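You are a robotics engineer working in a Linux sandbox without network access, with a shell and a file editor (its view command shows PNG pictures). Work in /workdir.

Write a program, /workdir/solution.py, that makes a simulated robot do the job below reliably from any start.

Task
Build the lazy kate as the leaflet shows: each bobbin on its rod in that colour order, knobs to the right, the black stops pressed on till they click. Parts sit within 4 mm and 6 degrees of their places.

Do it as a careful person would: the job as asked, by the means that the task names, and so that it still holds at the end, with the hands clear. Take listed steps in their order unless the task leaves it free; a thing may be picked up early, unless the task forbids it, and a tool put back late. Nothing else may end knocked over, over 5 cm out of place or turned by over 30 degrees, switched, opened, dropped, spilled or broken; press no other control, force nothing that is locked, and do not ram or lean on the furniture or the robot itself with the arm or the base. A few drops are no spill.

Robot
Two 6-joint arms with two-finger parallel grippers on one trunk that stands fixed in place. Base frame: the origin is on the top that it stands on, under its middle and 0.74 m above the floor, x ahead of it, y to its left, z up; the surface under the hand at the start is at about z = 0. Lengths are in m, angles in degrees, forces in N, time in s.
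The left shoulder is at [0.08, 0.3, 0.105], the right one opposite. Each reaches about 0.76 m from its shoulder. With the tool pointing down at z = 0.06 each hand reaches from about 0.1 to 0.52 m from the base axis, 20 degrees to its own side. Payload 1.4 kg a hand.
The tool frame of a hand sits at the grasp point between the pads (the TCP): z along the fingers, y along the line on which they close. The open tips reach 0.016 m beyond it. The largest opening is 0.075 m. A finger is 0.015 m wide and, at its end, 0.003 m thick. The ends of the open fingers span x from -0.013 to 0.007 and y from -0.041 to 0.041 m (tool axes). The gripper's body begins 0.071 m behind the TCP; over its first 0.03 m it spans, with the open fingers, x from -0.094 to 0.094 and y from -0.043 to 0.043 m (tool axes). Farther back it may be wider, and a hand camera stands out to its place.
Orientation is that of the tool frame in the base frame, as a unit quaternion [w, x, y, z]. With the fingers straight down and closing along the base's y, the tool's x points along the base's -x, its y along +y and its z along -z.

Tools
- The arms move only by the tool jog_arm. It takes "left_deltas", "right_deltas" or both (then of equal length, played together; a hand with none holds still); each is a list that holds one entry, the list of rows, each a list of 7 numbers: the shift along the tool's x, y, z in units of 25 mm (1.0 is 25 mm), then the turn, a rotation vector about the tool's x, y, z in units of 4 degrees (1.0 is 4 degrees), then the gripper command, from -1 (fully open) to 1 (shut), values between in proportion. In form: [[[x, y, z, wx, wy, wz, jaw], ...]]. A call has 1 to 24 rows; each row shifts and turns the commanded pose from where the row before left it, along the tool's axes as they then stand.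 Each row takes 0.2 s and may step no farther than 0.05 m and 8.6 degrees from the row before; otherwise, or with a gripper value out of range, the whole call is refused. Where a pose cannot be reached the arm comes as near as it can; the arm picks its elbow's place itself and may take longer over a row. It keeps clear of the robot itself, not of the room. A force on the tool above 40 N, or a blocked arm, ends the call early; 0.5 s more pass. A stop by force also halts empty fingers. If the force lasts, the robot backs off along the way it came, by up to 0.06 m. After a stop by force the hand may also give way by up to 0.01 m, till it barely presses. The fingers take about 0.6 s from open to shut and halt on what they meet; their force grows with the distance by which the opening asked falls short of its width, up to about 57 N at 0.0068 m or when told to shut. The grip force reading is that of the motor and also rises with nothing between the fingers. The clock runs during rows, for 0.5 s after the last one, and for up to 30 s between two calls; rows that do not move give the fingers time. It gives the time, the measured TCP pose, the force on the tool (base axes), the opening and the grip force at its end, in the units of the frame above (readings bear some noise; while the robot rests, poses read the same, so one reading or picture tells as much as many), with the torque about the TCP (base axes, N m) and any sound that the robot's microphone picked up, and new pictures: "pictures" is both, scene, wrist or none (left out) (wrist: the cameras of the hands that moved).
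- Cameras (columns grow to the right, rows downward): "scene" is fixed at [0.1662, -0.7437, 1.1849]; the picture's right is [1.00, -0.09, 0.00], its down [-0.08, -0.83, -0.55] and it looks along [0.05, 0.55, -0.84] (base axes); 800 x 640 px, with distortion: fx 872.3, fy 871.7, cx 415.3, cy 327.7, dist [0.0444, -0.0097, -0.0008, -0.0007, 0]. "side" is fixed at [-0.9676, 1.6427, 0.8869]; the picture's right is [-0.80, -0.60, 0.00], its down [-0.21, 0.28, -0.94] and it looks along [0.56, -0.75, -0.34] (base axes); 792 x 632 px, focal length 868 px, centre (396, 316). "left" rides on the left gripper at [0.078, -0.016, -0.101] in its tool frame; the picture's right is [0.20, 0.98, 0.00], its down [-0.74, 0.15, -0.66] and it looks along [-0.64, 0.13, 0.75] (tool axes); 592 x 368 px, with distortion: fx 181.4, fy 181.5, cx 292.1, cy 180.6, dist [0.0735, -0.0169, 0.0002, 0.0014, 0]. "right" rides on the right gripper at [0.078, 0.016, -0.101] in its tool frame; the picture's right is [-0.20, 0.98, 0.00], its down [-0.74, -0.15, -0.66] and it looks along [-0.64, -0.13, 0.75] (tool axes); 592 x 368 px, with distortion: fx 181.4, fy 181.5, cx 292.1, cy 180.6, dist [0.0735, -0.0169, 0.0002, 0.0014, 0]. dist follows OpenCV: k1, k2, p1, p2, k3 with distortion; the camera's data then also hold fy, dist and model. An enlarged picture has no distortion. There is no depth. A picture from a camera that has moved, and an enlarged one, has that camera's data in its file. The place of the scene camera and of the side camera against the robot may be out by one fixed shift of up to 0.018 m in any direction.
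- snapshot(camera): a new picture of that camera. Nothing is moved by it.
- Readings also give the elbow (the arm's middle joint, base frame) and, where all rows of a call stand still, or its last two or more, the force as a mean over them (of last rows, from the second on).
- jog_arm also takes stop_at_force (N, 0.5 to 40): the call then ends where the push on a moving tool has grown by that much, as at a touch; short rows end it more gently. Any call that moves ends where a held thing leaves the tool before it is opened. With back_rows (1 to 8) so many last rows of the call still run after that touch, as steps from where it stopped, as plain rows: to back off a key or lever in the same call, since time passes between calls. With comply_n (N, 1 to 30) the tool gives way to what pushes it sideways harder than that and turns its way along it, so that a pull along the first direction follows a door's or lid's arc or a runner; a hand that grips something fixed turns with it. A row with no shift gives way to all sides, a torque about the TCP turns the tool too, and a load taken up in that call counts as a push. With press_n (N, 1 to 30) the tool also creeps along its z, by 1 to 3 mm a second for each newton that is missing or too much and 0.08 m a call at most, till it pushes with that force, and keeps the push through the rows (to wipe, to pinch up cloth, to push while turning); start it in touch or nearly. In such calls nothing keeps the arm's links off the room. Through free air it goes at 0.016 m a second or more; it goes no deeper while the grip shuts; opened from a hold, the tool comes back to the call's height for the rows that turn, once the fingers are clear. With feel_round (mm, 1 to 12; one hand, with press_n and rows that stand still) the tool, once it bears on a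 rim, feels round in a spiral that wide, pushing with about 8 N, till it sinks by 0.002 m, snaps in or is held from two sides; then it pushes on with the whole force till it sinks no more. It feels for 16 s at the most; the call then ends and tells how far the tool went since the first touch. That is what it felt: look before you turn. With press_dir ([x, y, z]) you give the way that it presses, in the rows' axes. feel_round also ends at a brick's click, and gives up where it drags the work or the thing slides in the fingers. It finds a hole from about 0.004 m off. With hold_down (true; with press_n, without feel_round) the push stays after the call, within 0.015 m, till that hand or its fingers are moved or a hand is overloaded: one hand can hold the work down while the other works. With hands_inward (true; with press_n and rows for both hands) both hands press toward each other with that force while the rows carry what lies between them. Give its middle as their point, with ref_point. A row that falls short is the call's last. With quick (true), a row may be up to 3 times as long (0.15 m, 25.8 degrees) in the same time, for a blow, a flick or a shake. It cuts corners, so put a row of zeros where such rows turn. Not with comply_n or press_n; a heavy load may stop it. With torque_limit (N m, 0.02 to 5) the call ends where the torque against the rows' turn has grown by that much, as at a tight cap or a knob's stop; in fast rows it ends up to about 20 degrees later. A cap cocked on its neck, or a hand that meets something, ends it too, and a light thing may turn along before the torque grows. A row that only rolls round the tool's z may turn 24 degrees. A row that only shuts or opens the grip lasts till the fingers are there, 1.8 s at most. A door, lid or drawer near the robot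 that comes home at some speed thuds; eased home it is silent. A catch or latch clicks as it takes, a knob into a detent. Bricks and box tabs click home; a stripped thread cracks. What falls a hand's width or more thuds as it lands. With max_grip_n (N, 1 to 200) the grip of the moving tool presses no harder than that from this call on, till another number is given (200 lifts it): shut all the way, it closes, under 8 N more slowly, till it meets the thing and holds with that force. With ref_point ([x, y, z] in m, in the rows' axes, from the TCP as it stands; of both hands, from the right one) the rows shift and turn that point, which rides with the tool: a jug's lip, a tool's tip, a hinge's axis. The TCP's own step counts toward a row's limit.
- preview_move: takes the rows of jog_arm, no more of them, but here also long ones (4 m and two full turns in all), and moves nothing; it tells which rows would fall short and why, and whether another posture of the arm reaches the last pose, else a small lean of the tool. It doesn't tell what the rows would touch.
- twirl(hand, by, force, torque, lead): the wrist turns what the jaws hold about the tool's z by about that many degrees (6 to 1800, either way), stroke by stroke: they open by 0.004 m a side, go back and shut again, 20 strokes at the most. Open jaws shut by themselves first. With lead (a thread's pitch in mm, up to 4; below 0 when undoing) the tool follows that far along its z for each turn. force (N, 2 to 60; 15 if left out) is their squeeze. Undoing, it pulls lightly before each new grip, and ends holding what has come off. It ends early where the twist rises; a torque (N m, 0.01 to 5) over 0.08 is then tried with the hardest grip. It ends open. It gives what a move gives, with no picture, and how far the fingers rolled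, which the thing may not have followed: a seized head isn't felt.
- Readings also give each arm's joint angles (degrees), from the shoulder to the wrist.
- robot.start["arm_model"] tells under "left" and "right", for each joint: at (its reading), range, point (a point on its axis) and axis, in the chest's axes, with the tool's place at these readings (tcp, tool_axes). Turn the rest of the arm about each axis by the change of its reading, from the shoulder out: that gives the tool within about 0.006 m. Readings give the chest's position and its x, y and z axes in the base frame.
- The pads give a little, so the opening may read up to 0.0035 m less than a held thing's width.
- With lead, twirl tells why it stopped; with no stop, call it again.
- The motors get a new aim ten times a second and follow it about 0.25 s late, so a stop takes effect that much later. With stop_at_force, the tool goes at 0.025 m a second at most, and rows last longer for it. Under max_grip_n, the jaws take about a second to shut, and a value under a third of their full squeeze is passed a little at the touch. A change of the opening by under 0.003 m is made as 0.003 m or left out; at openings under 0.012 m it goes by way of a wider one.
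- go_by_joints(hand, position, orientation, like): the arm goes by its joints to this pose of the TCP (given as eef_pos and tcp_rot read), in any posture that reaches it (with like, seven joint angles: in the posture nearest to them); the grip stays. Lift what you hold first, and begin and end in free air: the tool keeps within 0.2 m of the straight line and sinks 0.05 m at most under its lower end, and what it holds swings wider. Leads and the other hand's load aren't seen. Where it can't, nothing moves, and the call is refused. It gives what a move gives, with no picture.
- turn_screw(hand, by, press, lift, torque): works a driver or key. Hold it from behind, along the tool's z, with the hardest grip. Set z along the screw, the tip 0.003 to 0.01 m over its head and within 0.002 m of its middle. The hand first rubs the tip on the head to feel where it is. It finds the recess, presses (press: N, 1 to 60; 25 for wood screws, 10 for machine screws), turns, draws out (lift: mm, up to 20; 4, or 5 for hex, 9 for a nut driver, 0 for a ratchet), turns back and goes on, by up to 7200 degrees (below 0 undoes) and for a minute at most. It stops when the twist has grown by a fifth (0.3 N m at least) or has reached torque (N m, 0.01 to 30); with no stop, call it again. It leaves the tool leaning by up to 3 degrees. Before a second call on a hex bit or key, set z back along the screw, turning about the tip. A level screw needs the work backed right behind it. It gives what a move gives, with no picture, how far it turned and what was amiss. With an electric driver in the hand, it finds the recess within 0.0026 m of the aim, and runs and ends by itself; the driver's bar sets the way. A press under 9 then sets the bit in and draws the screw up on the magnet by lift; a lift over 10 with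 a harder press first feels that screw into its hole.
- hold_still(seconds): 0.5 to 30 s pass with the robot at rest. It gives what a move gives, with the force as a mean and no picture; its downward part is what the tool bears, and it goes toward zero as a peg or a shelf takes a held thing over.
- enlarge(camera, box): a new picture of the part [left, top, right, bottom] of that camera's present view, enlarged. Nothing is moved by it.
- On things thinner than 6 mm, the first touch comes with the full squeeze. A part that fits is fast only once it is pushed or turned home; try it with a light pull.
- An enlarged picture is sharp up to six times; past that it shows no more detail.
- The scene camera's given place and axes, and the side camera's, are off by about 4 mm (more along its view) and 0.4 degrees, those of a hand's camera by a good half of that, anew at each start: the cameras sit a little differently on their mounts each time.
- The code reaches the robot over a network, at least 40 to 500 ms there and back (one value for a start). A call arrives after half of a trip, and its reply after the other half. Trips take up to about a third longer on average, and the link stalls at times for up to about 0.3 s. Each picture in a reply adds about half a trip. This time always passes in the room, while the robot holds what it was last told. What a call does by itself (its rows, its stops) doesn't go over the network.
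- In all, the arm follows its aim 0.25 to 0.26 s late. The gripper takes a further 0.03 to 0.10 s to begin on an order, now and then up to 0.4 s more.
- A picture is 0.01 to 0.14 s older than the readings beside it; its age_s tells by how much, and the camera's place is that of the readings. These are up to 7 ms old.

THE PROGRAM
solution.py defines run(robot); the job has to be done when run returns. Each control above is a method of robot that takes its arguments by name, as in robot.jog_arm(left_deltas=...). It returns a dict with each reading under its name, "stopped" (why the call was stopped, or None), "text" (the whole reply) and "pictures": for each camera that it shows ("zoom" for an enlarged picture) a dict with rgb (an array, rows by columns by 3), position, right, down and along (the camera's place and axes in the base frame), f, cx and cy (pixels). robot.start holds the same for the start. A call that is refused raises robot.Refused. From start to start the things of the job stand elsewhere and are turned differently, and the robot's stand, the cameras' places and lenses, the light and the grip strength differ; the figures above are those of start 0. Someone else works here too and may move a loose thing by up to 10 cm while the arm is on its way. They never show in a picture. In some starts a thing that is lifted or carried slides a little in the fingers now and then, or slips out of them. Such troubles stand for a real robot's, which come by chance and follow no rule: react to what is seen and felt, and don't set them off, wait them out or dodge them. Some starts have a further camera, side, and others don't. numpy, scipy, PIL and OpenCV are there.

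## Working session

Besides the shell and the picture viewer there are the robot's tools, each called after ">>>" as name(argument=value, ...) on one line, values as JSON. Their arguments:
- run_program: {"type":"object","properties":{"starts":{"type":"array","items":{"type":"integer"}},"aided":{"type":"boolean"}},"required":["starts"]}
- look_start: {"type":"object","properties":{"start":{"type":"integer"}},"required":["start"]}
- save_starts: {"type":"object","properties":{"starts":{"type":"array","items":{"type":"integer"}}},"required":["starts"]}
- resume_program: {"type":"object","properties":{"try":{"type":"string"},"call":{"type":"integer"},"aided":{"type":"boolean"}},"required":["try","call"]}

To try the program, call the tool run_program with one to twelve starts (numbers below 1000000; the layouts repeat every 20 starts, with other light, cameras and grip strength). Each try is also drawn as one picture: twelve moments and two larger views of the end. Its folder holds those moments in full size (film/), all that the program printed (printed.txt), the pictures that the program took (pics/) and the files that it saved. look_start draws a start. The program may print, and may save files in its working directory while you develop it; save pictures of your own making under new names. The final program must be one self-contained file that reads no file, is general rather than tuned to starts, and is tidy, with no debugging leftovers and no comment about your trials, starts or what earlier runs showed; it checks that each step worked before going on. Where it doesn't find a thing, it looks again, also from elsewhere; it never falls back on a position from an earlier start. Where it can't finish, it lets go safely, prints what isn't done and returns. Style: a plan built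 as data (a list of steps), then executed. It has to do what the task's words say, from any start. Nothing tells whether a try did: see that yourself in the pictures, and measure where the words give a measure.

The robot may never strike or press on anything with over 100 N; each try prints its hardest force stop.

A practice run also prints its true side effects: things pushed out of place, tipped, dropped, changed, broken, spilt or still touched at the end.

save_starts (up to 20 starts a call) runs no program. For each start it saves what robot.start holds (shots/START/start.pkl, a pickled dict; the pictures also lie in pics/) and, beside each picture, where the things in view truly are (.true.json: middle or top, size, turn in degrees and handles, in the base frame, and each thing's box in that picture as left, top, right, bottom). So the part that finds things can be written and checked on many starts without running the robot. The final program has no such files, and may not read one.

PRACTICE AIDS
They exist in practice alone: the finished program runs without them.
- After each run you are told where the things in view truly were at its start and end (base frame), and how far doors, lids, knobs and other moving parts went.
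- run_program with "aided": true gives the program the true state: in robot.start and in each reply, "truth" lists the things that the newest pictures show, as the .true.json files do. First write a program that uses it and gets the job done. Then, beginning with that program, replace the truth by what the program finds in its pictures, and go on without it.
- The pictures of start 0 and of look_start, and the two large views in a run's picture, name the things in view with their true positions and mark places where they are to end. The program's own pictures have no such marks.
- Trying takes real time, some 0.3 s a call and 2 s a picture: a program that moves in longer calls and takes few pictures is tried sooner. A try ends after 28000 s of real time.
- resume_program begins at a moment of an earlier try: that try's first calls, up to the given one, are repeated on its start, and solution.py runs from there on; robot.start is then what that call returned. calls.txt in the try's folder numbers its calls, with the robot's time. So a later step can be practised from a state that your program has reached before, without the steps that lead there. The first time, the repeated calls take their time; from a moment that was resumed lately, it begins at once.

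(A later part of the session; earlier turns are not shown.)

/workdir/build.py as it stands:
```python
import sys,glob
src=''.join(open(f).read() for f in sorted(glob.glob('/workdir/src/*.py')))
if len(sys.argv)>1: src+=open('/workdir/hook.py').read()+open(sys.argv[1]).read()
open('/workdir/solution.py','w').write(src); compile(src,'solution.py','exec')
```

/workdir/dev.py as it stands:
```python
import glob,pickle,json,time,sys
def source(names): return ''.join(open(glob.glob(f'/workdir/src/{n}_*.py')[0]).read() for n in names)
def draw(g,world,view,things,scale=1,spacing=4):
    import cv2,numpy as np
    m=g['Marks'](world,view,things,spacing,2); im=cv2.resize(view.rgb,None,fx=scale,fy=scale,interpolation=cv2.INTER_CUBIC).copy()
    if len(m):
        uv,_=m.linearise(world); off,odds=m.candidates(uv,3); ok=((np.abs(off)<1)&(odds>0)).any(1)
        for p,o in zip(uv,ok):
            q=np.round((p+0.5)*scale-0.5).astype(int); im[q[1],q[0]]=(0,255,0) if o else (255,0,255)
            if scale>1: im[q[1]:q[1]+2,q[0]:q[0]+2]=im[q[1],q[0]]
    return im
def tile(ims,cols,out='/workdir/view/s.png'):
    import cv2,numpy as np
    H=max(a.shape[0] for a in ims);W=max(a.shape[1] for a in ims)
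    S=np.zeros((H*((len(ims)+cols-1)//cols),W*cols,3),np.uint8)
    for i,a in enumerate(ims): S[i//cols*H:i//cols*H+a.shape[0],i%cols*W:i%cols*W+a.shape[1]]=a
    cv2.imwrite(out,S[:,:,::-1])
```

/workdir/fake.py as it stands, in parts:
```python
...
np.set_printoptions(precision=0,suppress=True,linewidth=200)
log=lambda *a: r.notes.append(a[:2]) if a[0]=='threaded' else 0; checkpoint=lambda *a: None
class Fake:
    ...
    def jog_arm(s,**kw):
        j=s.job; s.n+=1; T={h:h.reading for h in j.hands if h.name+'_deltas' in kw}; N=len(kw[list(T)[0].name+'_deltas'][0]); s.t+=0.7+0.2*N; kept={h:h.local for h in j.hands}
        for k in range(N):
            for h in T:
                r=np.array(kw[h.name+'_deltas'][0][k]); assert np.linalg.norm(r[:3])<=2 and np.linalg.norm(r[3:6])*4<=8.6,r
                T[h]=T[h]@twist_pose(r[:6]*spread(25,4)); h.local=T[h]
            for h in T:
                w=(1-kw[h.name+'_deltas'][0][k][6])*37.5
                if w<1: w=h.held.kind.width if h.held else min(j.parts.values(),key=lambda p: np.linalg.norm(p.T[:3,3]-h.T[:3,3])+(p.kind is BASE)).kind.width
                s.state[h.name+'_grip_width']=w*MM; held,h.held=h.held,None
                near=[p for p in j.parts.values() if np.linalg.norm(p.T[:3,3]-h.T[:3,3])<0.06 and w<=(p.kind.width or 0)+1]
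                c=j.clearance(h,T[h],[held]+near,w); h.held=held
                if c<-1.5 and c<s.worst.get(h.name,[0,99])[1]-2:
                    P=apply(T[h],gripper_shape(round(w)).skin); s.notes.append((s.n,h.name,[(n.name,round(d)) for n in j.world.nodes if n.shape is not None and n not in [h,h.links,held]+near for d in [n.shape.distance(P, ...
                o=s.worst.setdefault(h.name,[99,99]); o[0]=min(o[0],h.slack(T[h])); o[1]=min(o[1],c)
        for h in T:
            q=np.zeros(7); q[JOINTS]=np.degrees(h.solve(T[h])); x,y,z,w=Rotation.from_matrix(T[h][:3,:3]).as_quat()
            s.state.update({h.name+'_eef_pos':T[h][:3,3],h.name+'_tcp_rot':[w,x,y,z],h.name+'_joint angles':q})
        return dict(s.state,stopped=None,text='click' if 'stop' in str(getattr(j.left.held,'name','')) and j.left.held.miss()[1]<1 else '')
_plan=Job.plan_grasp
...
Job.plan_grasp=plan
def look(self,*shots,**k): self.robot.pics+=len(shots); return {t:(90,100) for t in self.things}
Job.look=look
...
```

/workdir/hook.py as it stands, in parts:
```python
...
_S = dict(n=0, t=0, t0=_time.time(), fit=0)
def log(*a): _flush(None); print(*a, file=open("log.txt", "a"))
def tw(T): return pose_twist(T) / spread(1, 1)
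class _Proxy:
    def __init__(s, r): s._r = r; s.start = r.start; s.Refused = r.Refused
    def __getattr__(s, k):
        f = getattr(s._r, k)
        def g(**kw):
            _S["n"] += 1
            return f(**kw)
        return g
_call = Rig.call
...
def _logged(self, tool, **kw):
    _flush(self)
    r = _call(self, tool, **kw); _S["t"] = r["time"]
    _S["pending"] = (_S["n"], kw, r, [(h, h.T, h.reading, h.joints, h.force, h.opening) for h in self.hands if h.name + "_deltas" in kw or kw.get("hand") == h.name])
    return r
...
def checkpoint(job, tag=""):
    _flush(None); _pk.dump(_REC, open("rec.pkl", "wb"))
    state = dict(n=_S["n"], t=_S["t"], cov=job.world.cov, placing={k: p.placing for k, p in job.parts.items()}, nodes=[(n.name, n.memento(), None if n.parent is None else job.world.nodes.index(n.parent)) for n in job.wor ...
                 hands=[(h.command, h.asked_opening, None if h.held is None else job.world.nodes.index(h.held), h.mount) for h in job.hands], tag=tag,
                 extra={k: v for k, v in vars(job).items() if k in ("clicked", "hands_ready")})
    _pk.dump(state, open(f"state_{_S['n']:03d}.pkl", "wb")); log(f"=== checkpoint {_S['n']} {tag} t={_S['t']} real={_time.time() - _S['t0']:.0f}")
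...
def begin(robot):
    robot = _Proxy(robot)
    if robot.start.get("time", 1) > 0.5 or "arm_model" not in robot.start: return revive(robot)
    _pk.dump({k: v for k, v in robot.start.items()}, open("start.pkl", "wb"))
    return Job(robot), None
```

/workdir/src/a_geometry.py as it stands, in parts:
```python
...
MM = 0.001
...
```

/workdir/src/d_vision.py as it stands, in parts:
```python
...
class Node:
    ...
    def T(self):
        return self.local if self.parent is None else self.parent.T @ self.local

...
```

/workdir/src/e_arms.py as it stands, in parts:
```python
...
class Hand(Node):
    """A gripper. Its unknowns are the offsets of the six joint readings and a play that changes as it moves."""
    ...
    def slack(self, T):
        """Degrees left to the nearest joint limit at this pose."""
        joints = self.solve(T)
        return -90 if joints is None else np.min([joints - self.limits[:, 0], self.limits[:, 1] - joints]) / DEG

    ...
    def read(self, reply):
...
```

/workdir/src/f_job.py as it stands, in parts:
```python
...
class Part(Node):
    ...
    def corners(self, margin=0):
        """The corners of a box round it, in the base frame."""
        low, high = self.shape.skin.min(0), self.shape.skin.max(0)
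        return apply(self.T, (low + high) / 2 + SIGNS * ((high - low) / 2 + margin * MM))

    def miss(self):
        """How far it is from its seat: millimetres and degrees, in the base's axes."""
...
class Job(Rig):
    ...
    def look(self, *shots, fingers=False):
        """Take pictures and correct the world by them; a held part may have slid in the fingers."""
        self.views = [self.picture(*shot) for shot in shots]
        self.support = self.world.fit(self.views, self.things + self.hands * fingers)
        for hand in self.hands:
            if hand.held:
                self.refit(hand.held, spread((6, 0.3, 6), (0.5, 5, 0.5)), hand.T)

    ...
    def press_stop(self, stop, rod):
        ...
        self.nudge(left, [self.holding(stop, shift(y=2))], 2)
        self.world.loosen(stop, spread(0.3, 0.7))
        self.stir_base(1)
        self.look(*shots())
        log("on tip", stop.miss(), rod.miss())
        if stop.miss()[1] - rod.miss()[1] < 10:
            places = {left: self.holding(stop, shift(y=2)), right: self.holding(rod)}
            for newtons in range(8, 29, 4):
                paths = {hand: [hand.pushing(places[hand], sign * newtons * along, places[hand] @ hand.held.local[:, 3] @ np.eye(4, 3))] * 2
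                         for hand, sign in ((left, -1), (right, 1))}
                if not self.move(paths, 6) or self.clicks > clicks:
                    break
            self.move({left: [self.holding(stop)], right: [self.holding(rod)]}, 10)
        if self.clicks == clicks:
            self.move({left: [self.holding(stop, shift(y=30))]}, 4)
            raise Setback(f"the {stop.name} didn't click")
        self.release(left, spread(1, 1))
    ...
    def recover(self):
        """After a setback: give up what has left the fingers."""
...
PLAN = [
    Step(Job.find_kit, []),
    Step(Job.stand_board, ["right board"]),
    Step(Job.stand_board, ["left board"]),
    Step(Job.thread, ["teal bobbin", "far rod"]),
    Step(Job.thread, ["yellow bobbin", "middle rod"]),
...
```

```bash
cd /workdir && export OMP_NUM_THREADS=1 OPENBLAS_NUM_THREADS=1 && python3 - <<'EOF'
def sub(path, old, new):
    s=open(path).read(); assert s.count(old)==1,(path,old,s.count(old)); open(path,'w').write(s.replace(old,new))
sub('src/f_job.py','places[hand] @ hand.held.local[:, 3] @ np.eye(4, 3))','hand.held.T[:3, 3])')
sub('fake.py',"def look(self,*shots,**k): self.robot.pics+=len(shots); return {t:(90,100) for t in self.things}","""def look(self,*shots,**k): self.robot.pics+=len(shots); self.support={t:(90,100) for t in self.things}
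_push=Hand.pushing
def push(self,T,f,p):
    if 19<np.linalg.norm(f)<21 or abs(f[2])>5: r.notes.append(('push slack',self.name,round(self.slack(_push(self,T,f,p)))))
    if np.linalg.norm(f)>19: r.job.clicks+=1
    return T
Hand.pushing=push
Job.check=lambda *a: None
Job.hang=lambda *a: None""")
sub('fake.py',"text='click' if 'stop' in str(getattr(j.left.held,'name','')) and j.left.held.miss()[1]<1 else ''","text=''")
sub('fake.py',"r.notes.append(a[:2]) if a[0]=='threaded'","r.notes.append(a[:2]) if a[0]=='threaded'")
sub('hook.py','''    r = _call(self, tool, **kw); _S["t"] = r["time"]
''','''    r = _call(self, tool, **kw); _S["t"] = r["time"]; _S["job"] = self
''')
sub('hook.py','''            return f(**kw)
''','''            r = f(**kw); _watch(r); return r
''')
sub('hook.py','class _Proxy:','''_TRUTH = []
def _watch(r):
    """Aided runs: note things that are seen at a new place, away from the hands."""
    j = _S.get("job")
    for t in r.get("truth") or []:
        c = np.array(t.get("centre", t.get("top", (0, 0, 0))), float)
        if j is None or not any(w in t["name"] for w in ("bobbin", "side board", "stop", "post", "kate base")): continue
        mine = [p for p in j.parts.values() if p.name.split()[-1] == t["name"].split()[-1]]
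        d = min(np.linalg.norm(p.corners().mean(0) - c) for p in mine)
        if d > 0.018 and not any(n == t["name"] and np.linalg.norm(c - o) < 0.004 for n, o in _TRUTH):
            _TRUTH.append((t["name"], c)); log("TRUTH", _S["n"], round(d / MM), {k: v for k, v in t.items() if k != "box"})
class _Proxy:''')
sub('hook.py','l[:230]','l[:420]')
EOF
cat > x3.py <<'EOF'
def run(robot):
    import traceback
    j, tag = begin(robot)
    first = 0 if tag is None else int(tag.split()[0]) + 1
    for k, step in enumerate(PLAN):
        if k < first: continue
        for attempt in range(3):
            try:
                if attempt: j.recover()
                step.action(j, *[j.parts[n] for n in step.parts]); break
            except Setback as e:
                log("SETBACK", k, e); print("setback", k, str(e)[:150])
            except Exception as e:
                log("FAILED", k, traceback.format_exc()); print("failed", k, e); return
        else: return
        checkpoint(j, f"{k} {step.action.__name__} {step.parts}")
EOF
(python3 fake.py 0 10 1 > f1.txt 2>&1 &  python3 fake.py 14 9 13 > f2.txt 2>&1; wait); cut -c1-250 f1.txt f2.txt
```

```text
start 0 [0.315, 0.005, 0.018]
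   find_kit [] {'left': array([ 5., 14.]), 'right': array([ 6., 14.])} cpu 1.4 sim 13 calls 4 pics 6
   stand_board ['right board:g0,0,0', ('push slack', 'left', 24)] {'left': array([15.,  6.]), 'right': array([20., 14.])} cpu 2.8 sim 46 calls 18 pics 19
   stand_board ['left board:g0,0,0', ('push slack', 'left', 34)] {'left': array([15.,  6.]), 'right': array([34., 14.])} cpu 3.5 sim 77 calls 31 pics 32
   thread ['far rod:g4,0,0', 'teal bobbin:g0,0,0', ('threaded', 10)] {'right': array([3., 1.]), 'left': array([21.,  6.])} cpu 5.4 sim 131 calls 56 pics 54
   thread ['middle rod:g4,0,0', 'yellow bobbin:g0,0,0', ('threaded', 10)] {'right': array([10.,  1.]), 'left': array([23.,  6.])} cpu 4.6 sim 185 calls 81 pics 76
   thread ['near rod:g1,0,0', 'red bobbin:g0,0,0', ('threaded', 15)] {'right': array([ 8., -0.]), 'left': array([18.,  6.])} cpu 4.9 sim 241 calls 106 pics 98
   press_stop ['far rod:g1,0,0', 'far stop:g0,0,1', ('push slack', 'left', 46), ('push slack', 'right', 41)] {'right': array([23., -0.]), 'left': array([12.,  2.])} cpu 3.4 sim 271 calls 125 pics 109
   press_stop ['middle rod:g1,0,0', 'middle stop:g0,0,0', ('push slack', 'left', 44), ('push slack', 'right', 49)] {'right': array([23., -0.]), 'left': array([8., 3.])} cpu 3.0 sim 300 calls 144 pics 120
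   press_stop ['near rod:g1,0,0', 'near stop:g2,0,0', ('push slack', 'left', 52), ('push slack', 'right', 55)] {'right': array([29., -0.]), 'left': array([8., 3.])} cpu 3.0 sim 330 calls 163 pics 131
   plant_post ['post:g0,0,0', ('push slack', 'left', 41)] {'left': array([3., 6.]), 'right': array([19., 13.])} cpu 3.2 sim 359 calls 176 pics 142
start 10 [0.315, -0.045, 0.018]
   find_kit [] {'left': array([ 5., 14.]), 'right': array([ 5., 14.])} cpu 1.4 sim 13 calls 4 pics 6
   stand_board ['right board:g0,0,0', ('push slack', 'left', 15)] {'left': array([4., 6.]), 'right': array([20., 14.])} cpu 2.8 sim 46 calls 18 pics 19
   stand_board ['left board:g0,0,0', ('push slack', 'left', 30)] {'left': array([4., 6.]), 'right': array([32., 14.])} cpu 3.0 sim 77 calls 31 pics 32
   thread ['far rod:g3,0,0', (34, 'right', [('surroundings', -5)]), 'teal bobbin:g0,0,0', ('threaded', 30)] {'right': array([ 6., -5.]), 'left': array([17.,  3.])} cpu 4.7 sim 133 calls 57 pics 54
   thread ['middle rod:g4,2,0', 'yellow bobbin:g0,0,0', ('threaded', 10)] {'right': array([3., 1.]), 'left': array([17.,  6.])} cpu 7.4 sim 193 calls 83 pics 76
   thread ['near rod:g1,0,0', 'red bobbin:g0,0,0', ('threaded', 15)] {'right': array([ 3., -0.]), 'left': array([17.,  6.])} cpu 7.2 sim 249 calls 108 pics 98
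   press_stop ['far rod:g1,0,0', 'far stop:g0,0,1', ('push slack', 'left', 50), ('push slack', 'right', 39)] {'right': array([23., -0.]), 'left': array([20.,  2.])} cpu 4.5 sim 278 calls 127 pics 109
   press_stop ['middle rod:g1,0,0', 'middle stop:g0,0,0', ('push slack', 'left', 48), ('push slack', 'right', 46)] {'right': array([23., -0.]), 'left': array([17.,  3.])} cpu 3.4 sim 308 calls 146 pics 120
   press_stop ['near rod:g1,0,0', 'near stop:g0,0,0', ('push slack', 'left', 52), ('push slack', 'right', 50)] {'right': array([27., -0.]), 'left': array([15.,  3.])} cpu 3.5 sim 337 calls 165 pics 131
   plant_post ['post:g0,0,0', ('push slack', 'left', 40)] {'left': array([5., 6.]), 'right': array([11., 13.])} cpu 3.4 sim 367 calls 178 pics 142
start 1 [0.265, -0.045, 0.018]
   find_kit [] {'left': array([ 3., 12.]), 'right': array([ 3., 12.])} cpu 2.0 sim 14 calls 4 pics 6
   stand_board ['right board:g0,0,0', ('push slack', 'left', 19)] {'left': array([9., 6.]), 'right': array([18., 14.])} cpu 4.1 sim 46 calls 17 pics 19
   stand_board ['left board:g0,0,0', ('push slack', 'left', 31)] {'left': array([9., 6.]), 'right': array([30., 14.])} cpu 5.0 sim 79 calls 31 pics 32
   thread ['far rod:g3,0,2', (34, 'right', [('surroundings', -5)]), 'teal bobbin:g0,0,0', ('threaded', 30)] {'right': array([ 5., -5.]), 'left': array([16.,  3.])} cpu 6.7 sim 134 calls 57 pics 54
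   thread ['middle rod:g4,4,0', 'yellow bobbin:g0,0,0', ('threaded', 10)] {'right': array([ 2., -1.]), 'left': array([17.,  6.])} cpu 8.6 sim 194 calls 83 pics 76
   thread ['near rod:g4,0,0', 'red bobbin:g0,0,0', ('threaded', 10)] {'right': array([2., 1.]), 'left': array([15.,  6.])} cpu 8.6 sim 250 calls 108 pics 98
   press_stop ['far rod:g1,0,0', 'far stop:g0,0,1', ('push slack', 'left', 54), ('push slack', 'right', 44)] {'right': array([27., -0.]), 'left': array([19.,  2.])} cpu 4.7 sim 280 calls 127 pics 109
   press_stop ['middle rod:g1,0,0', 'middle stop:g0,0,0', ('push slack', 'left', 52), ('push slack', 'right', 49)] {'right': array([27., -0.]), 'left': array([13.,  3.])} cpu 3.2 sim 309 calls 146 pics 120
   press_stop ['near rod:g1,0,0', 'near stop:g0,0,0', ('push slack', 'left', 44), ('push slack', 'right', 47)] {'right': array([29., -0.]), 'left': array([9., 3.])} cpu 4.6 sim 339 calls 165 pics 131
   plant_post ['post:g0,0,0', ('push slack', 'left', 42)] {'left': array([8., 6.]), 'right': array([10., 13.])} cpu 4.9 sim 368 calls 178 pics 142
start 14 [0.315, -0.095, 0.018]
   find_kit [] {'left': array([ 4., 14.]), 'right': array([ 6., 14.])} cpu 1.5 sim 13 calls 4 pics 6
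   stand_board ['right board:g2,0,0', ('push slack', 'left', 16)] {'left': array([4., 6.]), 'right': array([20., 14.])} cpu 2.8 sim 45 calls 17 pics 19
   stand_board ['left board:g0,0,0', ('push slack', 'left', 24)] {'left': array([4., 6.]), 'right': array([29., 14.])} cpu 3.2 sim 76 calls 30 pics 32
   thread ['far rod:g3,0,0', (33, 'right', [('surroundings', -5)]), 'teal bobbin:g0,0,0', ('threaded', 30)] {'right': array([ 4., -5.]), 'left': array([10.,  3.])} cpu 4.4 sim 133 calls 56 pics 54
   thread ['middle rod:g3,0,0', (58, 'right', [('surroundings', -5)]), 'yellow bobbin:g0,0,0', ('threaded', 30)] {'right': array([ 4., -5.]), 'left': array([16.,  3.])} cpu 4.3 sim 187 calls 81 pics 76
   thread ['near rod:g3,0,0', (83, 'right', [('surroundings', -5)]), 'red bobbin:g0,0,0', ('threaded', 30)] {'right': array([ 3., -5.]), 'left': array([15.,  3.])} cpu 4.8 sim 243 calls 106 pics 98
   press_stop ['far rod:g1,0,0', 'far stop:g0,0,1', ('push slack', 'left', 54), ('push slack', 'right', 35)] {'right': array([15., -0.]), 'left': array([28.,  2.])} cpu 3.7 sim 277 calls 126 pics 109
   press_stop ['middle rod:g1,0,0', 'middle stop:g0,0,0', ('push slack', 'left', 52), ('push slack', 'right', 40)] {'right': array([21., -0.]), 'left': array([27.,  3.])} cpu 3.0 sim 307 calls 145 pics 120
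   press_stop ['near rod:g1,0,0', 'near stop:g0,0,0', ('push slack', 'left', 58), ('push slack', 'right', 44)] {'right': array([25., -0.]), 'left': array([27.,  3.])} cpu 2.9 sim 336 calls 164 pics 131
   plant_post ['post:g0,0,0', ('push slack', 'left', 37)] {'left': array([7., 6.]), 'right': array([ 9., 13.])} cpu 3.0 sim 366 calls 177 pics 142
start 9 [0.315, 0.105, 0.018]
   find_kit [] {'left': array([ 6., 14.]), 'right': array([ 5., 14.])} cpu 1.4 sim 14 calls 4 pics 6
   stand_board ['right board:g0,0,0', ('push slack', 'left', 33)] {'left': array([15.,  6.]), 'right': array([18., 14.])} cpu 2.9 sim 47 calls 18 pics 19
   stand_board ['left board:g0,0,0', ('push slack', 'left', 38)] {'left': array([13.,  6.]), 'right': array([36., 14.])} cpu 3.1 sim 78 calls 31 pics 32
   thread ['far rod:g1,0,0', 'teal bobbin:g0,0,0', ('threaded', 15)] {'right': array([11., -0.]), 'left': array([9., 6.])} cpu 5.4 sim 131 calls 56 pics 54
   thread ['middle rod:g1,0,0', 'yellow bobbin:g0,0,0', ('threaded', 15)] {'right': array([17., -0.]), 'left': array([4., 6.])} cpu 6.5 sim 187 calls 81 pics 76
   thread ['near rod:g1,0,0', 'red bobbin:g0,0,0', ('threaded', 15)] {'right': array([15., -0.]), 'left': array([7., 6.])} cpu 6.3 sim 245 calls 107 pics 98
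   press_stop ['far rod:g1,0,0', 'far stop:g3,0,0', ('push slack', 'left', 34), ('push slack', 'right', 39)] {'right': array([17., -0.]), 'left': array([4., 3.])} cpu 4.7 sim 274 calls 126 pics 109
   press_stop ['middle rod:g1,0,0', 'middle stop:g3,2,0', ('push slack', 'left', 39), ('push slack', 'right', 50)] {'right': array([14., -0.]), 'left': array([3., 1.])} cpu 4.4 sim 304 calls 145 pics 120
   press_stop ['near rod:g1,0,0', 'near stop:g3,4,0', ('push slack', 'left', 42), ('push slack', 'right', 57)] {'right': array([24., -0.]), 'left': array([ 3., -1.])} cpu 3.8 sim 333 calls 164 pics 131
   plant_post ['post:g3,0,0', ('push slack', 'left', 28)] {'left': array([3., 6.]), 'right': array([32., 13.])} cpu 3.5 sim 362 calls 177 pics 142
start 13 [0.315, 0.055, 0.018]
   find_kit [] {'left': array([ 5., 14.]), 'right': array([ 4., 14.])} cpu 1.5 sim 14 calls 4 pics 6
   stand_board ['right board:g0,0,0', ('push slack', 'left', 29)] {'left': array([14.,  6.]), 'right': array([19., 14.])} cpu 3.1 sim 46 calls 18 pics 19
   stand_board ['left board:g0,0,0', ('push slack', 'left', 36)] {'left': array([15.,  6.]), 'right': array([36., 14.])} cpu 4.6 sim 78 calls 31 pics 32
   thread ['far rod:g1,0,0', 'teal bobbin:g0,0,0', ('threaded', 15)] {'right': array([ 6., -0.]), 'left': array([16.,  6.])} cpu 5.5 sim 131 calls 56 pics 54
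   thread ['middle rod:g1,0,0', 'yellow bobbin:g0,0,0', ('threaded', 15)] {'right': array([13., -0.]), 'left': array([13.,  6.])} cpu 5.7 sim 186 calls 81 pics 76
   thread ['near rod:g1,0,0', 'red bobbin:g0,0,0', ('threaded', 15)] {'right': array([12., -0.]), 'left': array([12.,  6.])} cpu 5.6 sim 243 calls 106 pics 98
   press_stop ['far rod:g1,0,0', 'far stop:g2,0,0', ('push slack', 'left', 41), ('push slack', 'right', 41)] {'right': array([21., -0.]), 'left': array([9., 3.])} cpu 5.1 sim 272 calls 125 pics 109
   press_stop ['middle rod:g1,0,0', 'middle stop:g3,0,0', ('push slack', 'left', 46), ('push slack', 'right', 50)] {'right': array([21., -0.]), 'left': array([10.,  3.])} cpu 5.0 sim 301 calls 144 pics 120
   press_stop ['near rod:g1,0,0', 'near stop:g3,0,0', ('push slack', 'left', 50), ('push slack', 'right', 57)] {'right': array([26., -0.]), 'left': array([5., 3.])} cpu 5.3 sim 331 calls 163 pics 131
   plant_post ['post:g3,0,0', ('push slack', 'left', 26)] {'left': array([3., 6.]), 'right': array([27., 13.])} cpu 5.4 sim 360 calls 176 pics 142
```

```bash
cd /workdir && python3 build.py x3.py
```

```text
(no output)
```

>>> run_program(starts=[0,1,2,9,10,13,14,4], aided=true)

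```text
start 0: the program ran to its end; ended at 107 s after 64 calls; force stops 0; side effects: none; picture: runs/011_start0/film.png
truly, at the start (base frame, m): kate side board middle [0.317, 0.34, 0.039], turned -90.0 degrees; kate side board middle [0.317, 0.4, 0.039], turned -90.0 degrees; red plying bobbin middle [0.411, 0.17, 0.035], turned 0.0 degrees; bobbin rod middle [0.242, -0.308, 0.027], turned -178.0 degrees; yellow plying bobbin middle [0.231, 0.17, 0.035], turned 0.0 degrees; bobbin rod middle [0.317, -0.308, 0.027], turned -178.0 degrees; teal plying bobbin middle [0.321, 0.17, 0.035], turned 0.0 degrees; bobbin rod middle [0.392, -0.308, 0.027], turned -178.0 degrees; yarn guide post middle [0.407, 0.27, 0.054], turned -90.0 degrees; rod stop middle [0.219, 0.27, 0.019], turned 0.0 degrees; rod stop middle [0.274, 0.27, 0.019], turned 0.0 degrees; rod stop middle [0.329, 0.27, 0.019], turned 0.0 degrees; cream napkin middle [0.327, -0.542, 0.022], its own corners [[0.408, -0.472, 0.001], [0.369, -0.593, 0.001], [0.342, -0.657, 0.001], [0.297, -0.487, 0.045]], 24% lying open; lazy kate leaflet middle [0.605, -0.069, 0.133], turned -84.0 degrees; yellow t-shirt middle [0.286, 0.58, 0.032], its own corners (two of the hem, then the upper outer ends) [[0.29, 0.501, 0.001], [0.282, 0.573, 0.001], [0.384, 0.629, 0.001], [0.209, 0.525, 0.001]], the middle of its top edge [0.308, 0.664, 0.005], 20% lying open; lazy kate base middle [0.315, 0.005, 0.018], turned -90.0 degrees
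truly, at the end (base frame, m): kate side board middle [0.327, -0.046, 0.047], turned -90.0 degrees; kate side board middle [0.317, 0.4, 0.039], turned -90.0 degrees; red plying bobbin middle [0.411, 0.17, 0.035], turned 0.0 degrees; bobbin rod middle [0.24, -0.307, 0.027], turned 179.0 degrees; yellow plying bobbin middle [0.231, 0.17, 0.035], turned 0.0 degrees; bobbin rod middle [0.315, -0.307, 0.027], turned 179.0 degrees; teal plying bobbin middle [0.321, 0.17, 0.035], turned 0.0 degrees; bobbin rod middle [0.39, -0.307, 0.027], turned 179.0 degrees; yarn guide post middle [0.407, 0.27, 0.054], turned -90.0 degrees; rod stop middle [0.219, 0.27, 0.019], turned 0.0 degrees; rod stop middle [0.274, 0.27, 0.019], turned 0.0 degrees; rod stop middle [0.329, 0.27, 0.019], turned 0.0 degrees; lazy kate base middle [0.315, 0.005, 0.018], turned -90.0 degrees; lazy kate kit board middle [0.317, 0.005, 0.014], turned -90.0 degrees; lazy kate leaflet middle [0.605, -0.069, 0.133], turned -84.0 degrees; cream napkin middle [0.327, -0.542, 0.022], its own corners [[0.408, -0.472, 0.001], [0.369, -0.593, 0.001], [0.342, -0.657, 0.001], [0.297, -0.487, 0.045]], 24% lying open
setback 1 the right board isn't in its place
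setback 1 the right hand didn't get to its goal
setback 2 the left hand didn't get to its goal
setback 2 the left hand didn't get to its goal
setback 2 the left hand didn't get to its goal

start 1: the program ran to its end; ended at 408 s after 277 calls; force stops 0; side effects: kate rod is still touched; picture: runs/011_start1/film.png
truly, at the start (base frame, m): kate side board middle [0.267, 0.29, 0.039], turned -90.0 degrees; kate side board middle [0.267, 0.35, 0.039], turned -90.0 degrees; red plying bobbin middle [0.361, 0.12, 0.035], turned 0.0 degrees; bobbin rod middle [0.192, -0.358, 0.027], turned -178.0 degrees; yellow plying bobbin middle [0.181, 0.12, 0.035], turned 0.0 degrees; bobbin rod middle [0.267, -0.358, 0.027], turned -178.0 degrees; teal plying bobbin middle [0.271, 0.12, 0.035], turned 0.0 degrees; bobbin rod middle [0.342, -0.358, 0.027], turned -178.0 degrees; yarn guide post middle [0.357, 0.22, 0.054], turned -90.0 degrees; rod stop middle [0.169, 0.22, 0.019], turned 0.0 degrees; rod stop middle [0.224, 0.22, 0.019], turned 0.0 degrees; rod stop middle [0.279, 0.22, 0.019], turned 0.0 degrees; lazy kate leaflet middle [0.561, -0.104, 0.133], turned -84.0 degrees; yellow t-shirt middle [0.236, 0.53, 0.032], its own corners (two of the hem, then the upper outer ends) [[0.24, 0.451, 0.001], [0.232, 0.523, 0.001], [0.334, 0.579, 0.001], [0.159, 0.475, 0.001]], the middle of its top edge [0.258, 0.614, 0.005], 20% lying open; lazy kate base middle [0.265, -0.045, 0.018], turned -90.0 degrees; lazy kate kit board middle [0.267, -0.045, 0.014], turned -90.0 degrees
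truly, at the end (base frame, m): kate side board middle [0.277, -0.096, 0.047], turned -90.0 degrees; kate side board middle [0.277, 0.007, 0.047], turned -90.0 degrees; red plying bobbin middle [0.361, 0.12, 0.035], turned 0.0 degrees; bobbin rod middle [0.345, -0.053, 0.059], turned -179.0 degrees; yellow plying bobbin middle [0.277, -0.042, 0.057], turned -2.0 degrees; bobbin rod middle [0.277, -0.05, 0.059], turned -1.0 degrees; teal plying bobbin middle [0.345, -0.047, 0.057], turned -1.0 degrees; bobbin rod middle [0.34, -0.357, 0.027], turned 179.0 degrees; yarn guide post middle [0.357, 0.22, 0.054], turned -90.0 degrees; rod stop middle [0.169, 0.22, 0.019], turned 1.0 degrees; rod stop middle [0.224, 0.22, 0.019], turned 1.0 degrees; rod stop middle [0.279, 0.22, 0.019], turned 1.0 degrees; lazy kate base middle [0.265, -0.045, 0.018], turned -90.0 degrees; lazy kate kit board middle [0.267, -0.045, 0.014], turned -90.0 degrees; lazy kate leaflet middle [0.561, -0.104, 0.133], turned -84.0 degrees
setback 4 the yellow bobbin isn't in its place
setback 4 the yellow bobbin isn't in its place
setback 4 the yellow bobbin isn't in its place

start 2: the program ran to its end; ended at 709 s after 475 calls; force stops 0; side effects: none; picture: runs/011_start2/film.png
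truly, at the start (base frame, m): kate side board middle [0.317, 0.34, 0.039], turned -90.0 degrees; kate side board middle [0.317, 0.4, 0.039], turned -90.0 degrees; red plying bobbin middle [0.411, 0.17, 0.035], turned 0.0 degrees; bobbin rod middle [0.242, -0.308, 0.027], turned -178.0 degrees; yellow plying bobbin middle [0.231, 0.17, 0.035], turned 0.0 degrees; bobbin rod middle [0.317, -0.308, 0.027], turned -178.0 degrees; teal plying bobbin middle [0.321, 0.17, 0.035], turned 0.0 degrees; bobbin rod middle [0.392, -0.308, 0.027], turned -178.0 degrees; yarn guide post middle [0.407, 0.27, 0.054], turned -90.0 degrees; rod stop middle [0.219, 0.27, 0.019], turned 0.0 degrees; rod stop middle [0.274, 0.27, 0.019], turned 0.0 degrees; rod stop middle [0.329, 0.27, 0.019], turned 0.0 degrees; cream napkin middle [0.327, -0.542, 0.022], its own corners [[0.408, -0.472, 0.001], [0.369, -0.593, 0.001], [0.342, -0.657, 0.001], [0.297, -0.487, 0.045]], 24% lying open; yellow t-shirt middle [0.286, 0.58, 0.032], its own corners (two of the hem, then the upper outer ends) [[0.29, 0.501, 0.001], [0.282, 0.573, 0.001], [0.384, 0.629, 0.001], [0.209, 0.525, 0.001]], the middle of its top edge [0.308, 0.664, 0.005], 20% lying open; lazy kate base middle [0.315, 0.005, 0.018], turned -90.0 degrees; lazy kate kit board middle [0.317, 0.005, 0.014], turned -90.0 degrees
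truly, at the end (base frame, m): kate side board middle [0.326, -0.045, 0.047], turned -90.0 degrees; kate side board middle [0.327, 0.057, 0.047], turned -90.0 degrees; red plying bobbin middle [0.259, 0.007, 0.057], turned 0.0 degrees; bobbin rod middle [0.394, 0.0, 0.059], turned 180.0 degrees; yellow plying bobbin middle [0.326, 0.007, 0.057], turned 0.0 degrees; bobbin rod middle [0.326, 0.001, 0.059], turned 180.0 degrees; teal plying bobbin middle [0.394, 0.006, 0.057], turned 0.0 degrees; bobbin rod middle [0.259, 0.001, 0.059], turned 180.0 degrees; yarn guide post middle [0.207, 0.006, 0.056], turned -88.0 degrees; rod stop middle [0.259, 0.075, 0.059], turned 0.0 degrees; rod stop middle [0.326, 0.075, 0.059], turned 0.0 degrees; rod stop middle [0.394, 0.074, 0.059], turned 0.0 degrees; lazy kate base middle [0.315, 0.006, 0.018], turned -90.0 degrees; lazy kate kit board middle [0.317, 0.005, 0.014], turned -90.0 degrees; cream napkin middle [0.327, -0.542, 0.022], its own corners [[0.408, -0.472, 0.001], [0.369, -0.593, 0.001], [0.342, -0.657, 0.001], [0.297, -0.487, 0.045]], 24% lying open; lazy kate leaflet middle [0.616, -0.02, 0.133], turned -91.0 degrees
setback 9 the post isn't in its place
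setback 9 the post isn't in its place
setback 9 the post isn't in its place

start 9: the program ran to its end; ended at 553 s after 413 calls; force stops 0; side effects: none; picture: runs/011_start9/film.png
truly, at the start (base frame, m): kate side board middle [0.317, 0.44, 0.039], turned -90.0 degrees; kate side board middle [0.317, 0.5, 0.039], turned -90.0 degrees; red plying bobbin middle [0.411, 0.27, 0.035], turned 0.0 degrees; bobbin rod middle [0.242, -0.208, 0.027], turned -178.0 degrees; yellow plying bobbin middle [0.231, 0.27, 0.035], turned 0.0 degrees; bobbin rod middle [0.317, -0.208, 0.027], turned -178.0 degrees; teal plying bobbin middle [0.321, 0.27, 0.035], turned 0.0 degrees; bobbin rod middle [0.392, -0.208, 0.027], turned -178.0 degrees; yarn guide post middle [0.407, 0.37, 0.054], turned -90.0 degrees; rod stop middle [0.219, 0.37, 0.019], turned 0.0 degrees; rod stop middle [0.274, 0.37, 0.019], turned 0.0 degrees; rod stop middle [0.329, 0.37, 0.019], turned 0.0 degrees; cream napkin middle [0.327, -0.442, 0.022], its own corners [[0.408, -0.372, 0.001], [0.369, -0.493, 0.001], [0.342, -0.557, 0.001], [0.297, -0.387, 0.045]], 24% lying open; lazy kate base middle [0.315, 0.105, 0.018], turned -90.0 degrees; lazy kate kit board middle [0.317, 0.105, 0.014], turned -90.0 degrees; lazy kate leaflet middle [0.615, 0.065, 0.133], turned -101.0 degrees
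truly, at the end (base frame, m): kate side board middle [0.327, 0.054, 0.047], turned -90.0 degrees; kate side board middle [0.327, 0.156, 0.047], turned -90.0 degrees; red plying bobbin middle [0.26, 0.107, 0.057], turned 0.0 degrees; bobbin rod middle [0.395, 0.1, 0.059], turned -180.0 degrees; yellow plying bobbin middle [0.328, 0.105, 0.057], turned 0.0 degrees; bobbin rod middle [0.328, 0.099, 0.059], turned 180.0 degrees; teal plying bobbin middle [0.395, 0.106, 0.057], turned 1.0 degrees; bobbin rod middle [0.26, 0.1, 0.059], turned 180.0 degrees; yarn guide post middle [0.22, 0.067, 0.034], turned -179.0 degrees; rod stop middle [0.26, 0.174, 0.059], turned 180.0 degrees; rod stop middle [0.328, 0.173, 0.059], turned 0.0 degrees; rod stop middle [0.395, 0.174, 0.059], turned 0.0 degrees; lazy kate base middle [0.315, 0.105, 0.018], turned -90.0 degrees; lazy kate kit board middle [0.317, 0.105, 0.014], turned -90.0 degrees; cream napkin middle [0.327, -0.442, 0.022], its own corners [[0.408, -0.372, 0.001], [0.369, -0.493, 0.001], [0.342, -0.557, 0.001], [0.297, -0.387, 0.045]], 24% lying open; lazy kate leaflet middle [0.615, 0.065, 0.133], turned -101.0 degrees
setback 5 the near rod didn't enter the right board
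setback 9 the post isn't in its place
setback 9 the post isn't where it was
setback 9 the post isn't where it was

start 10: the program ran to its end; ended at 301 s after 202 calls; force stops 0; side effects: kate rod is still touched; kate bobbin teal is still touched; picture: runs/011_start10/film.png
truly, at the start (base frame, m): kate side board middle [0.317, 0.29, 0.039], turned -90.0 degrees; kate side board middle [0.317, 0.35, 0.039], turned -90.0 degrees; red plying bobbin middle [0.411, 0.12, 0.035], turned 0.0 degrees; bobbin rod middle [0.242, -0.358, 0.027], turned -178.0 degrees; yellow plying bobbin middle [0.231, 0.12, 0.035], turned 0.0 degrees; bobbin rod middle [0.317, -0.358, 0.027], turned -178.0 degrees; teal plying bobbin middle [0.321, 0.12, 0.035], turned 0.0 degrees; bobbin rod middle [0.392, -0.358, 0.027], turned -178.0 degrees; yarn guide post middle [0.407, 0.22, 0.054], turned -90.0 degrees; rod stop middle [0.219, 0.22, 0.019], turned 0.0 degrees; rod stop middle [0.274, 0.22, 0.019], turned 0.0 degrees; rod stop middle [0.329, 0.22, 0.019], turned 0.0 degrees; yellow t-shirt middle [0.286, 0.53, 0.032], its own corners (two of the hem, then the upper outer ends) [[0.29, 0.451, 0.001], [0.282, 0.523, 0.001], [0.384, 0.579, 0.001], [0.209, 0.475, 0.001]], the middle of its top edge [0.308, 0.614, 0.005], 20% lying open; lazy kate base middle [0.315, -0.045, 0.018], turned -90.0 degrees; lazy kate leaflet middle [0.585, -0.071, 0.133], turned -91.0 degrees; lazy kate kit board middle [0.317, -0.045, 0.014], turned -90.0 degrees
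truly, at the end (base frame, m): kate side board middle [0.327, -0.117, 0.054], turned -93.0 degrees; kate side board middle [0.331, -0.01, 0.047], turned -93.0 degrees; red plying bobbin middle [0.411, 0.12, 0.035], turned 0.0 degrees; bobbin rod middle [0.395, -0.176, 0.062], turned -152.0 degrees; yellow plying bobbin middle [0.231, 0.12, 0.035], turned 0.0 degrees; bobbin rod middle [0.315, -0.358, 0.027], turned 179.0 degrees; teal plying bobbin middle [0.397, -0.068, 0.075], turned 65.0 degrees; bobbin rod middle [0.39, -0.358, 0.027], turned 179.0 degrees; yarn guide post middle [0.407, 0.22, 0.054], turned -90.0 degrees; rod stop middle [0.219, 0.22, 0.019], turned 1.0 degrees; rod stop middle [0.274, 0.22, 0.019], turned 1.0 degrees; rod stop middle [0.329, 0.22, 0.019], turned 1.0 degrees; lazy kate base middle [0.316, -0.061, 0.018], turned -93.0 degrees; lazy kate kit board middle [0.317, -0.045, 0.014], turned -90.0 degrees; lazy kate leaflet middle [0.585, -0.071, 0.133], turned -91.0 degrees; cream napkin middle [0.327, -0.592, 0.022], its own corners [[0.408, -0.522, 0.001], [0.369, -0.643, 0.001], [0.342, -0.707, 0.001], [0.297, -0.537, 0.045]], 24% lying open
setback 3 the teal bobbin isn't in its place
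setback 3 the far rod didn't enter the teal bobbin
setback 3 the teal bobbin couldn't be lined up

start 13: the program ran to its end; ended at 597 s after 382 calls; force stops 0; side effects: none; picture: runs/011_start13/film.png
truly, at the start (base frame, m): kate side board middle [0.317, 0.39, 0.039], turned -90.0 degrees; kate side board middle [0.317, 0.45, 0.039], turned -90.0 degrees; red plying bobbin middle [0.411, 0.22, 0.035], turned 0.0 degrees; bobbin rod middle [0.242, -0.258, 0.027], turned -178.0 degrees; yellow plying bobbin middle [0.231, 0.22, 0.035], turned 0.0 degrees; bobbin rod middle [0.317, -0.258, 0.027], turned -178.0 degrees; teal plying bobbin middle [0.321, 0.22, 0.035], turned 0.0 degrees; bobbin rod middle [0.392, -0.258, 0.027], turned -178.0 degrees; yarn guide post middle [0.407, 0.32, 0.054], turned -90.0 degrees; rod stop middle [0.219, 0.32, 0.019], turned 0.0 degrees; rod stop middle [0.274, 0.32, 0.019], turned 0.0 degrees; rod stop middle [0.329, 0.32, 0.019], turned 0.0 degrees; cream napkin middle [0.327, -0.492, 0.022], its own corners [[0.408, -0.422, 0.001], [0.369, -0.543, 0.001], [0.342, -0.607, 0.001], [0.297, -0.437, 0.045]], 24% lying open; lazy kate base middle [0.315, 0.055, 0.018], turned -90.0 degrees; lazy kate kit board middle [0.317, 0.055, 0.014], turned -90.0 degrees; lazy kate leaflet middle [0.587, 0.052, 0.133], turned -93.0 degrees
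truly, at the end (base frame, m): kate side board middle [0.327, 0.004, 0.047], turned -90.0 degrees; kate side board middle [0.327, 0.106, 0.047], turned -90.0 degrees; red plying bobbin middle [0.259, 0.056, 0.057], turned -1.0 degrees; bobbin rod middle [0.395, 0.05, 0.059], turned 180.0 degrees; yellow plying bobbin middle [0.326, 0.056, 0.057], turned 0.0 degrees; bobbin rod middle [0.327, 0.049, 0.059], turned 180.0 degrees; teal plying bobbin middle [0.395, 0.056, 0.057], turned 0.0 degrees; bobbin rod middle [0.259, 0.049, 0.059], turned 179.0 degrees; yarn guide post middle [0.208, 0.056, 0.056], turned -88.0 degrees; rod stop middle [0.26, 0.123, 0.059], turned -1.0 degrees; rod stop middle [0.327, 0.123, 0.059], turned 0.0 degrees; rod stop middle [0.395, 0.124, 0.059], turned 0.0 degrees; lazy kate base middle [0.315, 0.055, 0.018], turned -90.0 degrees; lazy kate kit board middle [0.317, 0.055, 0.014], turned -90.0 degrees; cream napkin middle [0.327, -0.492, 0.022], its own corners [[0.408, -0.422, 0.001], [0.369, -0.543, 0.001], [0.342, -0.607, 0.001], [0.297, -0.437, 0.045]], 24% lying open; lazy kate leaflet middle [0.587, 0.052, 0.133], turned -93.0 degrees

start 14: the program ran to its end; ended at 449 s after 336 calls; force stops 0; side effects: kate bobbin red is still touched; kate rod is still touched; picture: runs/011_start14/film.png
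truly, at the start (base frame, m): kate side board middle [0.317, 0.24, 0.039], turned -90.0 degrees; kate side board middle [0.317, 0.3, 0.039], turned -90.0 degrees; red plying bobbin middle [0.411, 0.07, 0.035], turned 0.0 degrees; bobbin rod middle [0.242, -0.408, 0.027], turned -178.0 degrees; yellow plying bobbin middle [0.231, 0.07, 0.035], turned 0.0 degrees; bobbin rod middle [0.317, -0.408, 0.027], turned -178.0 degrees; teal plying bobbin middle [0.321, 0.07, 0.035], turned 0.0 degrees; bobbin rod middle [0.392, -0.408, 0.027], turned -178.0 degrees; yarn guide post middle [0.407, 0.17, 0.054], turned -90.0 degrees; rod stop middle [0.219, 0.17, 0.019], turned 0.0 degrees; rod stop middle [0.274, 0.17, 0.019], turned 0.0 degrees; rod stop middle [0.329, 0.17, 0.019], turned 0.0 degrees; yellow t-shirt middle [0.286, 0.48, 0.032], its own corners (two of the hem, then the upper outer ends) [[0.29, 0.401, 0.001], [0.282, 0.473, 0.001], [0.384, 0.529, 0.001], [0.209, 0.425, 0.001]], the middle of its top edge [0.308, 0.564, 0.005], 20% lying open; lazy kate leaflet middle [0.581, -0.136, 0.133], turned -89.0 degrees; lazy kate base middle [0.315, -0.095, 0.018], turned -90.0 degrees; lazy kate kit board middle [0.317, -0.095, 0.014], turned -90.0 degrees
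truly, at the end (base frame, m): kate side board middle [0.331, -0.181, 0.047], turned -90.0 degrees; kate side board middle [0.331, -0.074, 0.048], turned -90.0 degrees; red plying bobbin middle [0.266, -0.126, 0.071], turned 62.0 degrees; bobbin rod middle [0.399, -0.138, 0.059], turned -179.0 degrees; yellow plying bobbin middle [0.332, -0.131, 0.058], turned -2.0 degrees; bobbin rod middle [0.332, -0.136, 0.06], turned -178.0 degrees; teal plying bobbin middle [0.399, -0.13, 0.058], turned -1.0 degrees; bobbin rod middle [0.262, -0.229, 0.061], turned 173.0 degrees; yarn guide post middle [0.407, 0.17, 0.054], turned -90.0 degrees; rod stop middle [0.219, 0.17, 0.019], turned 1.0 degrees; rod stop middle [0.274, 0.17, 0.019], turned 1.0 degrees; rod stop middle [0.329, 0.17, 0.019], turned 1.0 degrees; lazy kate base middle [0.319, -0.128, 0.018], turned -90.0 degrees; lazy kate kit board middle [0.317, -0.095, 0.014], turned -90.0 degrees; lazy kate leaflet middle [0.581, -0.136, 0.133], turned -89.0 degrees; cream napkin middle [0.327, -0.642, 0.022], its own corners [[0.408, -0.572, 0.001], [0.369, -0.693, 0.001], [0.342, -0.757, 0.001], [0.297, -0.587, 0.045]], 24% lying open
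setback 5 the red bobbin isn't in its place
setback 5 the near rod didn't enter the red bobbin
setback 5 the near rod couldn't be lined up

start 4: the program ran to its end; ended at 575 s after 433 calls; force stops 0; side effects: none; picture: runs/011_start4/film.png
truly, at the start (base frame, m): kate side board middle [0.317, 0.34, 0.039], turned -90.0 degrees; kate side board middle [0.317, 0.4, 0.039], turned -90.0 degrees; red plying bobbin middle [0.411, 0.17, 0.035], turned 0.0 degrees; bobbin rod middle [0.242, -0.308, 0.027], turned -178.0 degrees; yellow plying bobbin middle [0.231, 0.17, 0.035], turned 0.0 degrees; bobbin rod middle [0.317, -0.308, 0.027], turned -178.0 degrees; teal plying bobbin middle [0.321, 0.17, 0.035], turned 0.0 degrees; bobbin rod middle [0.392, -0.308, 0.027], turned -178.0 degrees; yarn guide post middle [0.407, 0.27, 0.054], turned -90.0 degrees; rod stop middle [0.219, 0.27, 0.019], turned 0.0 degrees; rod stop middle [0.274, 0.27, 0.019], turned 0.0 degrees; rod stop middle [0.329, 0.27, 0.019], turned 0.0 degrees; cream napkin middle [0.327, -0.542, 0.022], its own corners [[0.408, -0.472, 0.001], [0.369, -0.593, 0.001], [0.342, -0.657, 0.001], [0.297, -0.487, 0.045]], 24% lying open; yellow t-shirt middle [0.286, 0.58, 0.032], its own corners (two of the hem, then the upper outer ends) [[0.29, 0.501, 0.001], [0.282, 0.573, 0.001], [0.384, 0.629, 0.001], [0.209, 0.525, 0.001]], the middle of its top edge [0.308, 0.664, 0.005], 20% lying open; lazy kate base middle [0.315, 0.005, 0.018], turned -90.0 degrees; lazy kate kit board middle [0.317, 0.005, 0.014], turned -90.0 degrees
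truly, at the end (base frame, m): kate side board middle [0.327, -0.046, 0.047], turned -90.0 degrees; kate side board middle [0.327, 0.056, 0.047], turned -90.0 degrees; red plying bobbin middle [0.259, 0.007, 0.057], turned 0.0 degrees; bobbin rod middle [0.395, 0.0, 0.059], turned 180.0 degrees; yellow plying bobbin middle [0.327, 0.006, 0.057], turned 0.0 degrees; bobbin rod middle [0.327, 0.0, 0.059], turned 180.0 degrees; teal plying bobbin middle [0.395, 0.006, 0.057], turned 0.0 degrees; bobbin rod middle [0.259, 0.001, 0.059], turned 180.0 degrees; yarn guide post middle [0.208, 0.005, 0.056], turned -88.0 degrees; rod stop middle [0.259, 0.075, 0.059], turned 0.0 degrees; rod stop middle [0.327, 0.074, 0.059], turned 0.0 degrees; rod stop middle [0.395, 0.074, 0.059], turned 0.0 degrees; lazy kate base middle [0.315, 0.005, 0.018], turned -90.0 degrees; lazy kate kit board middle [0.317, 0.005, 0.014], turned -90.0 degrees; cream napkin middle [0.327, -0.542, 0.022], its own corners [[0.408, -0.472, 0.001], [0.369, -0.593, 0.001], [0.342, -0.657, 0.001], [0.297, -0.487, 0.045]], 24% lying open; lazy kate leaflet middle [0.596, 0.006, 0.133], turned -87.0 degrees
setback 4 the yellow bobbin isn't in its place
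```

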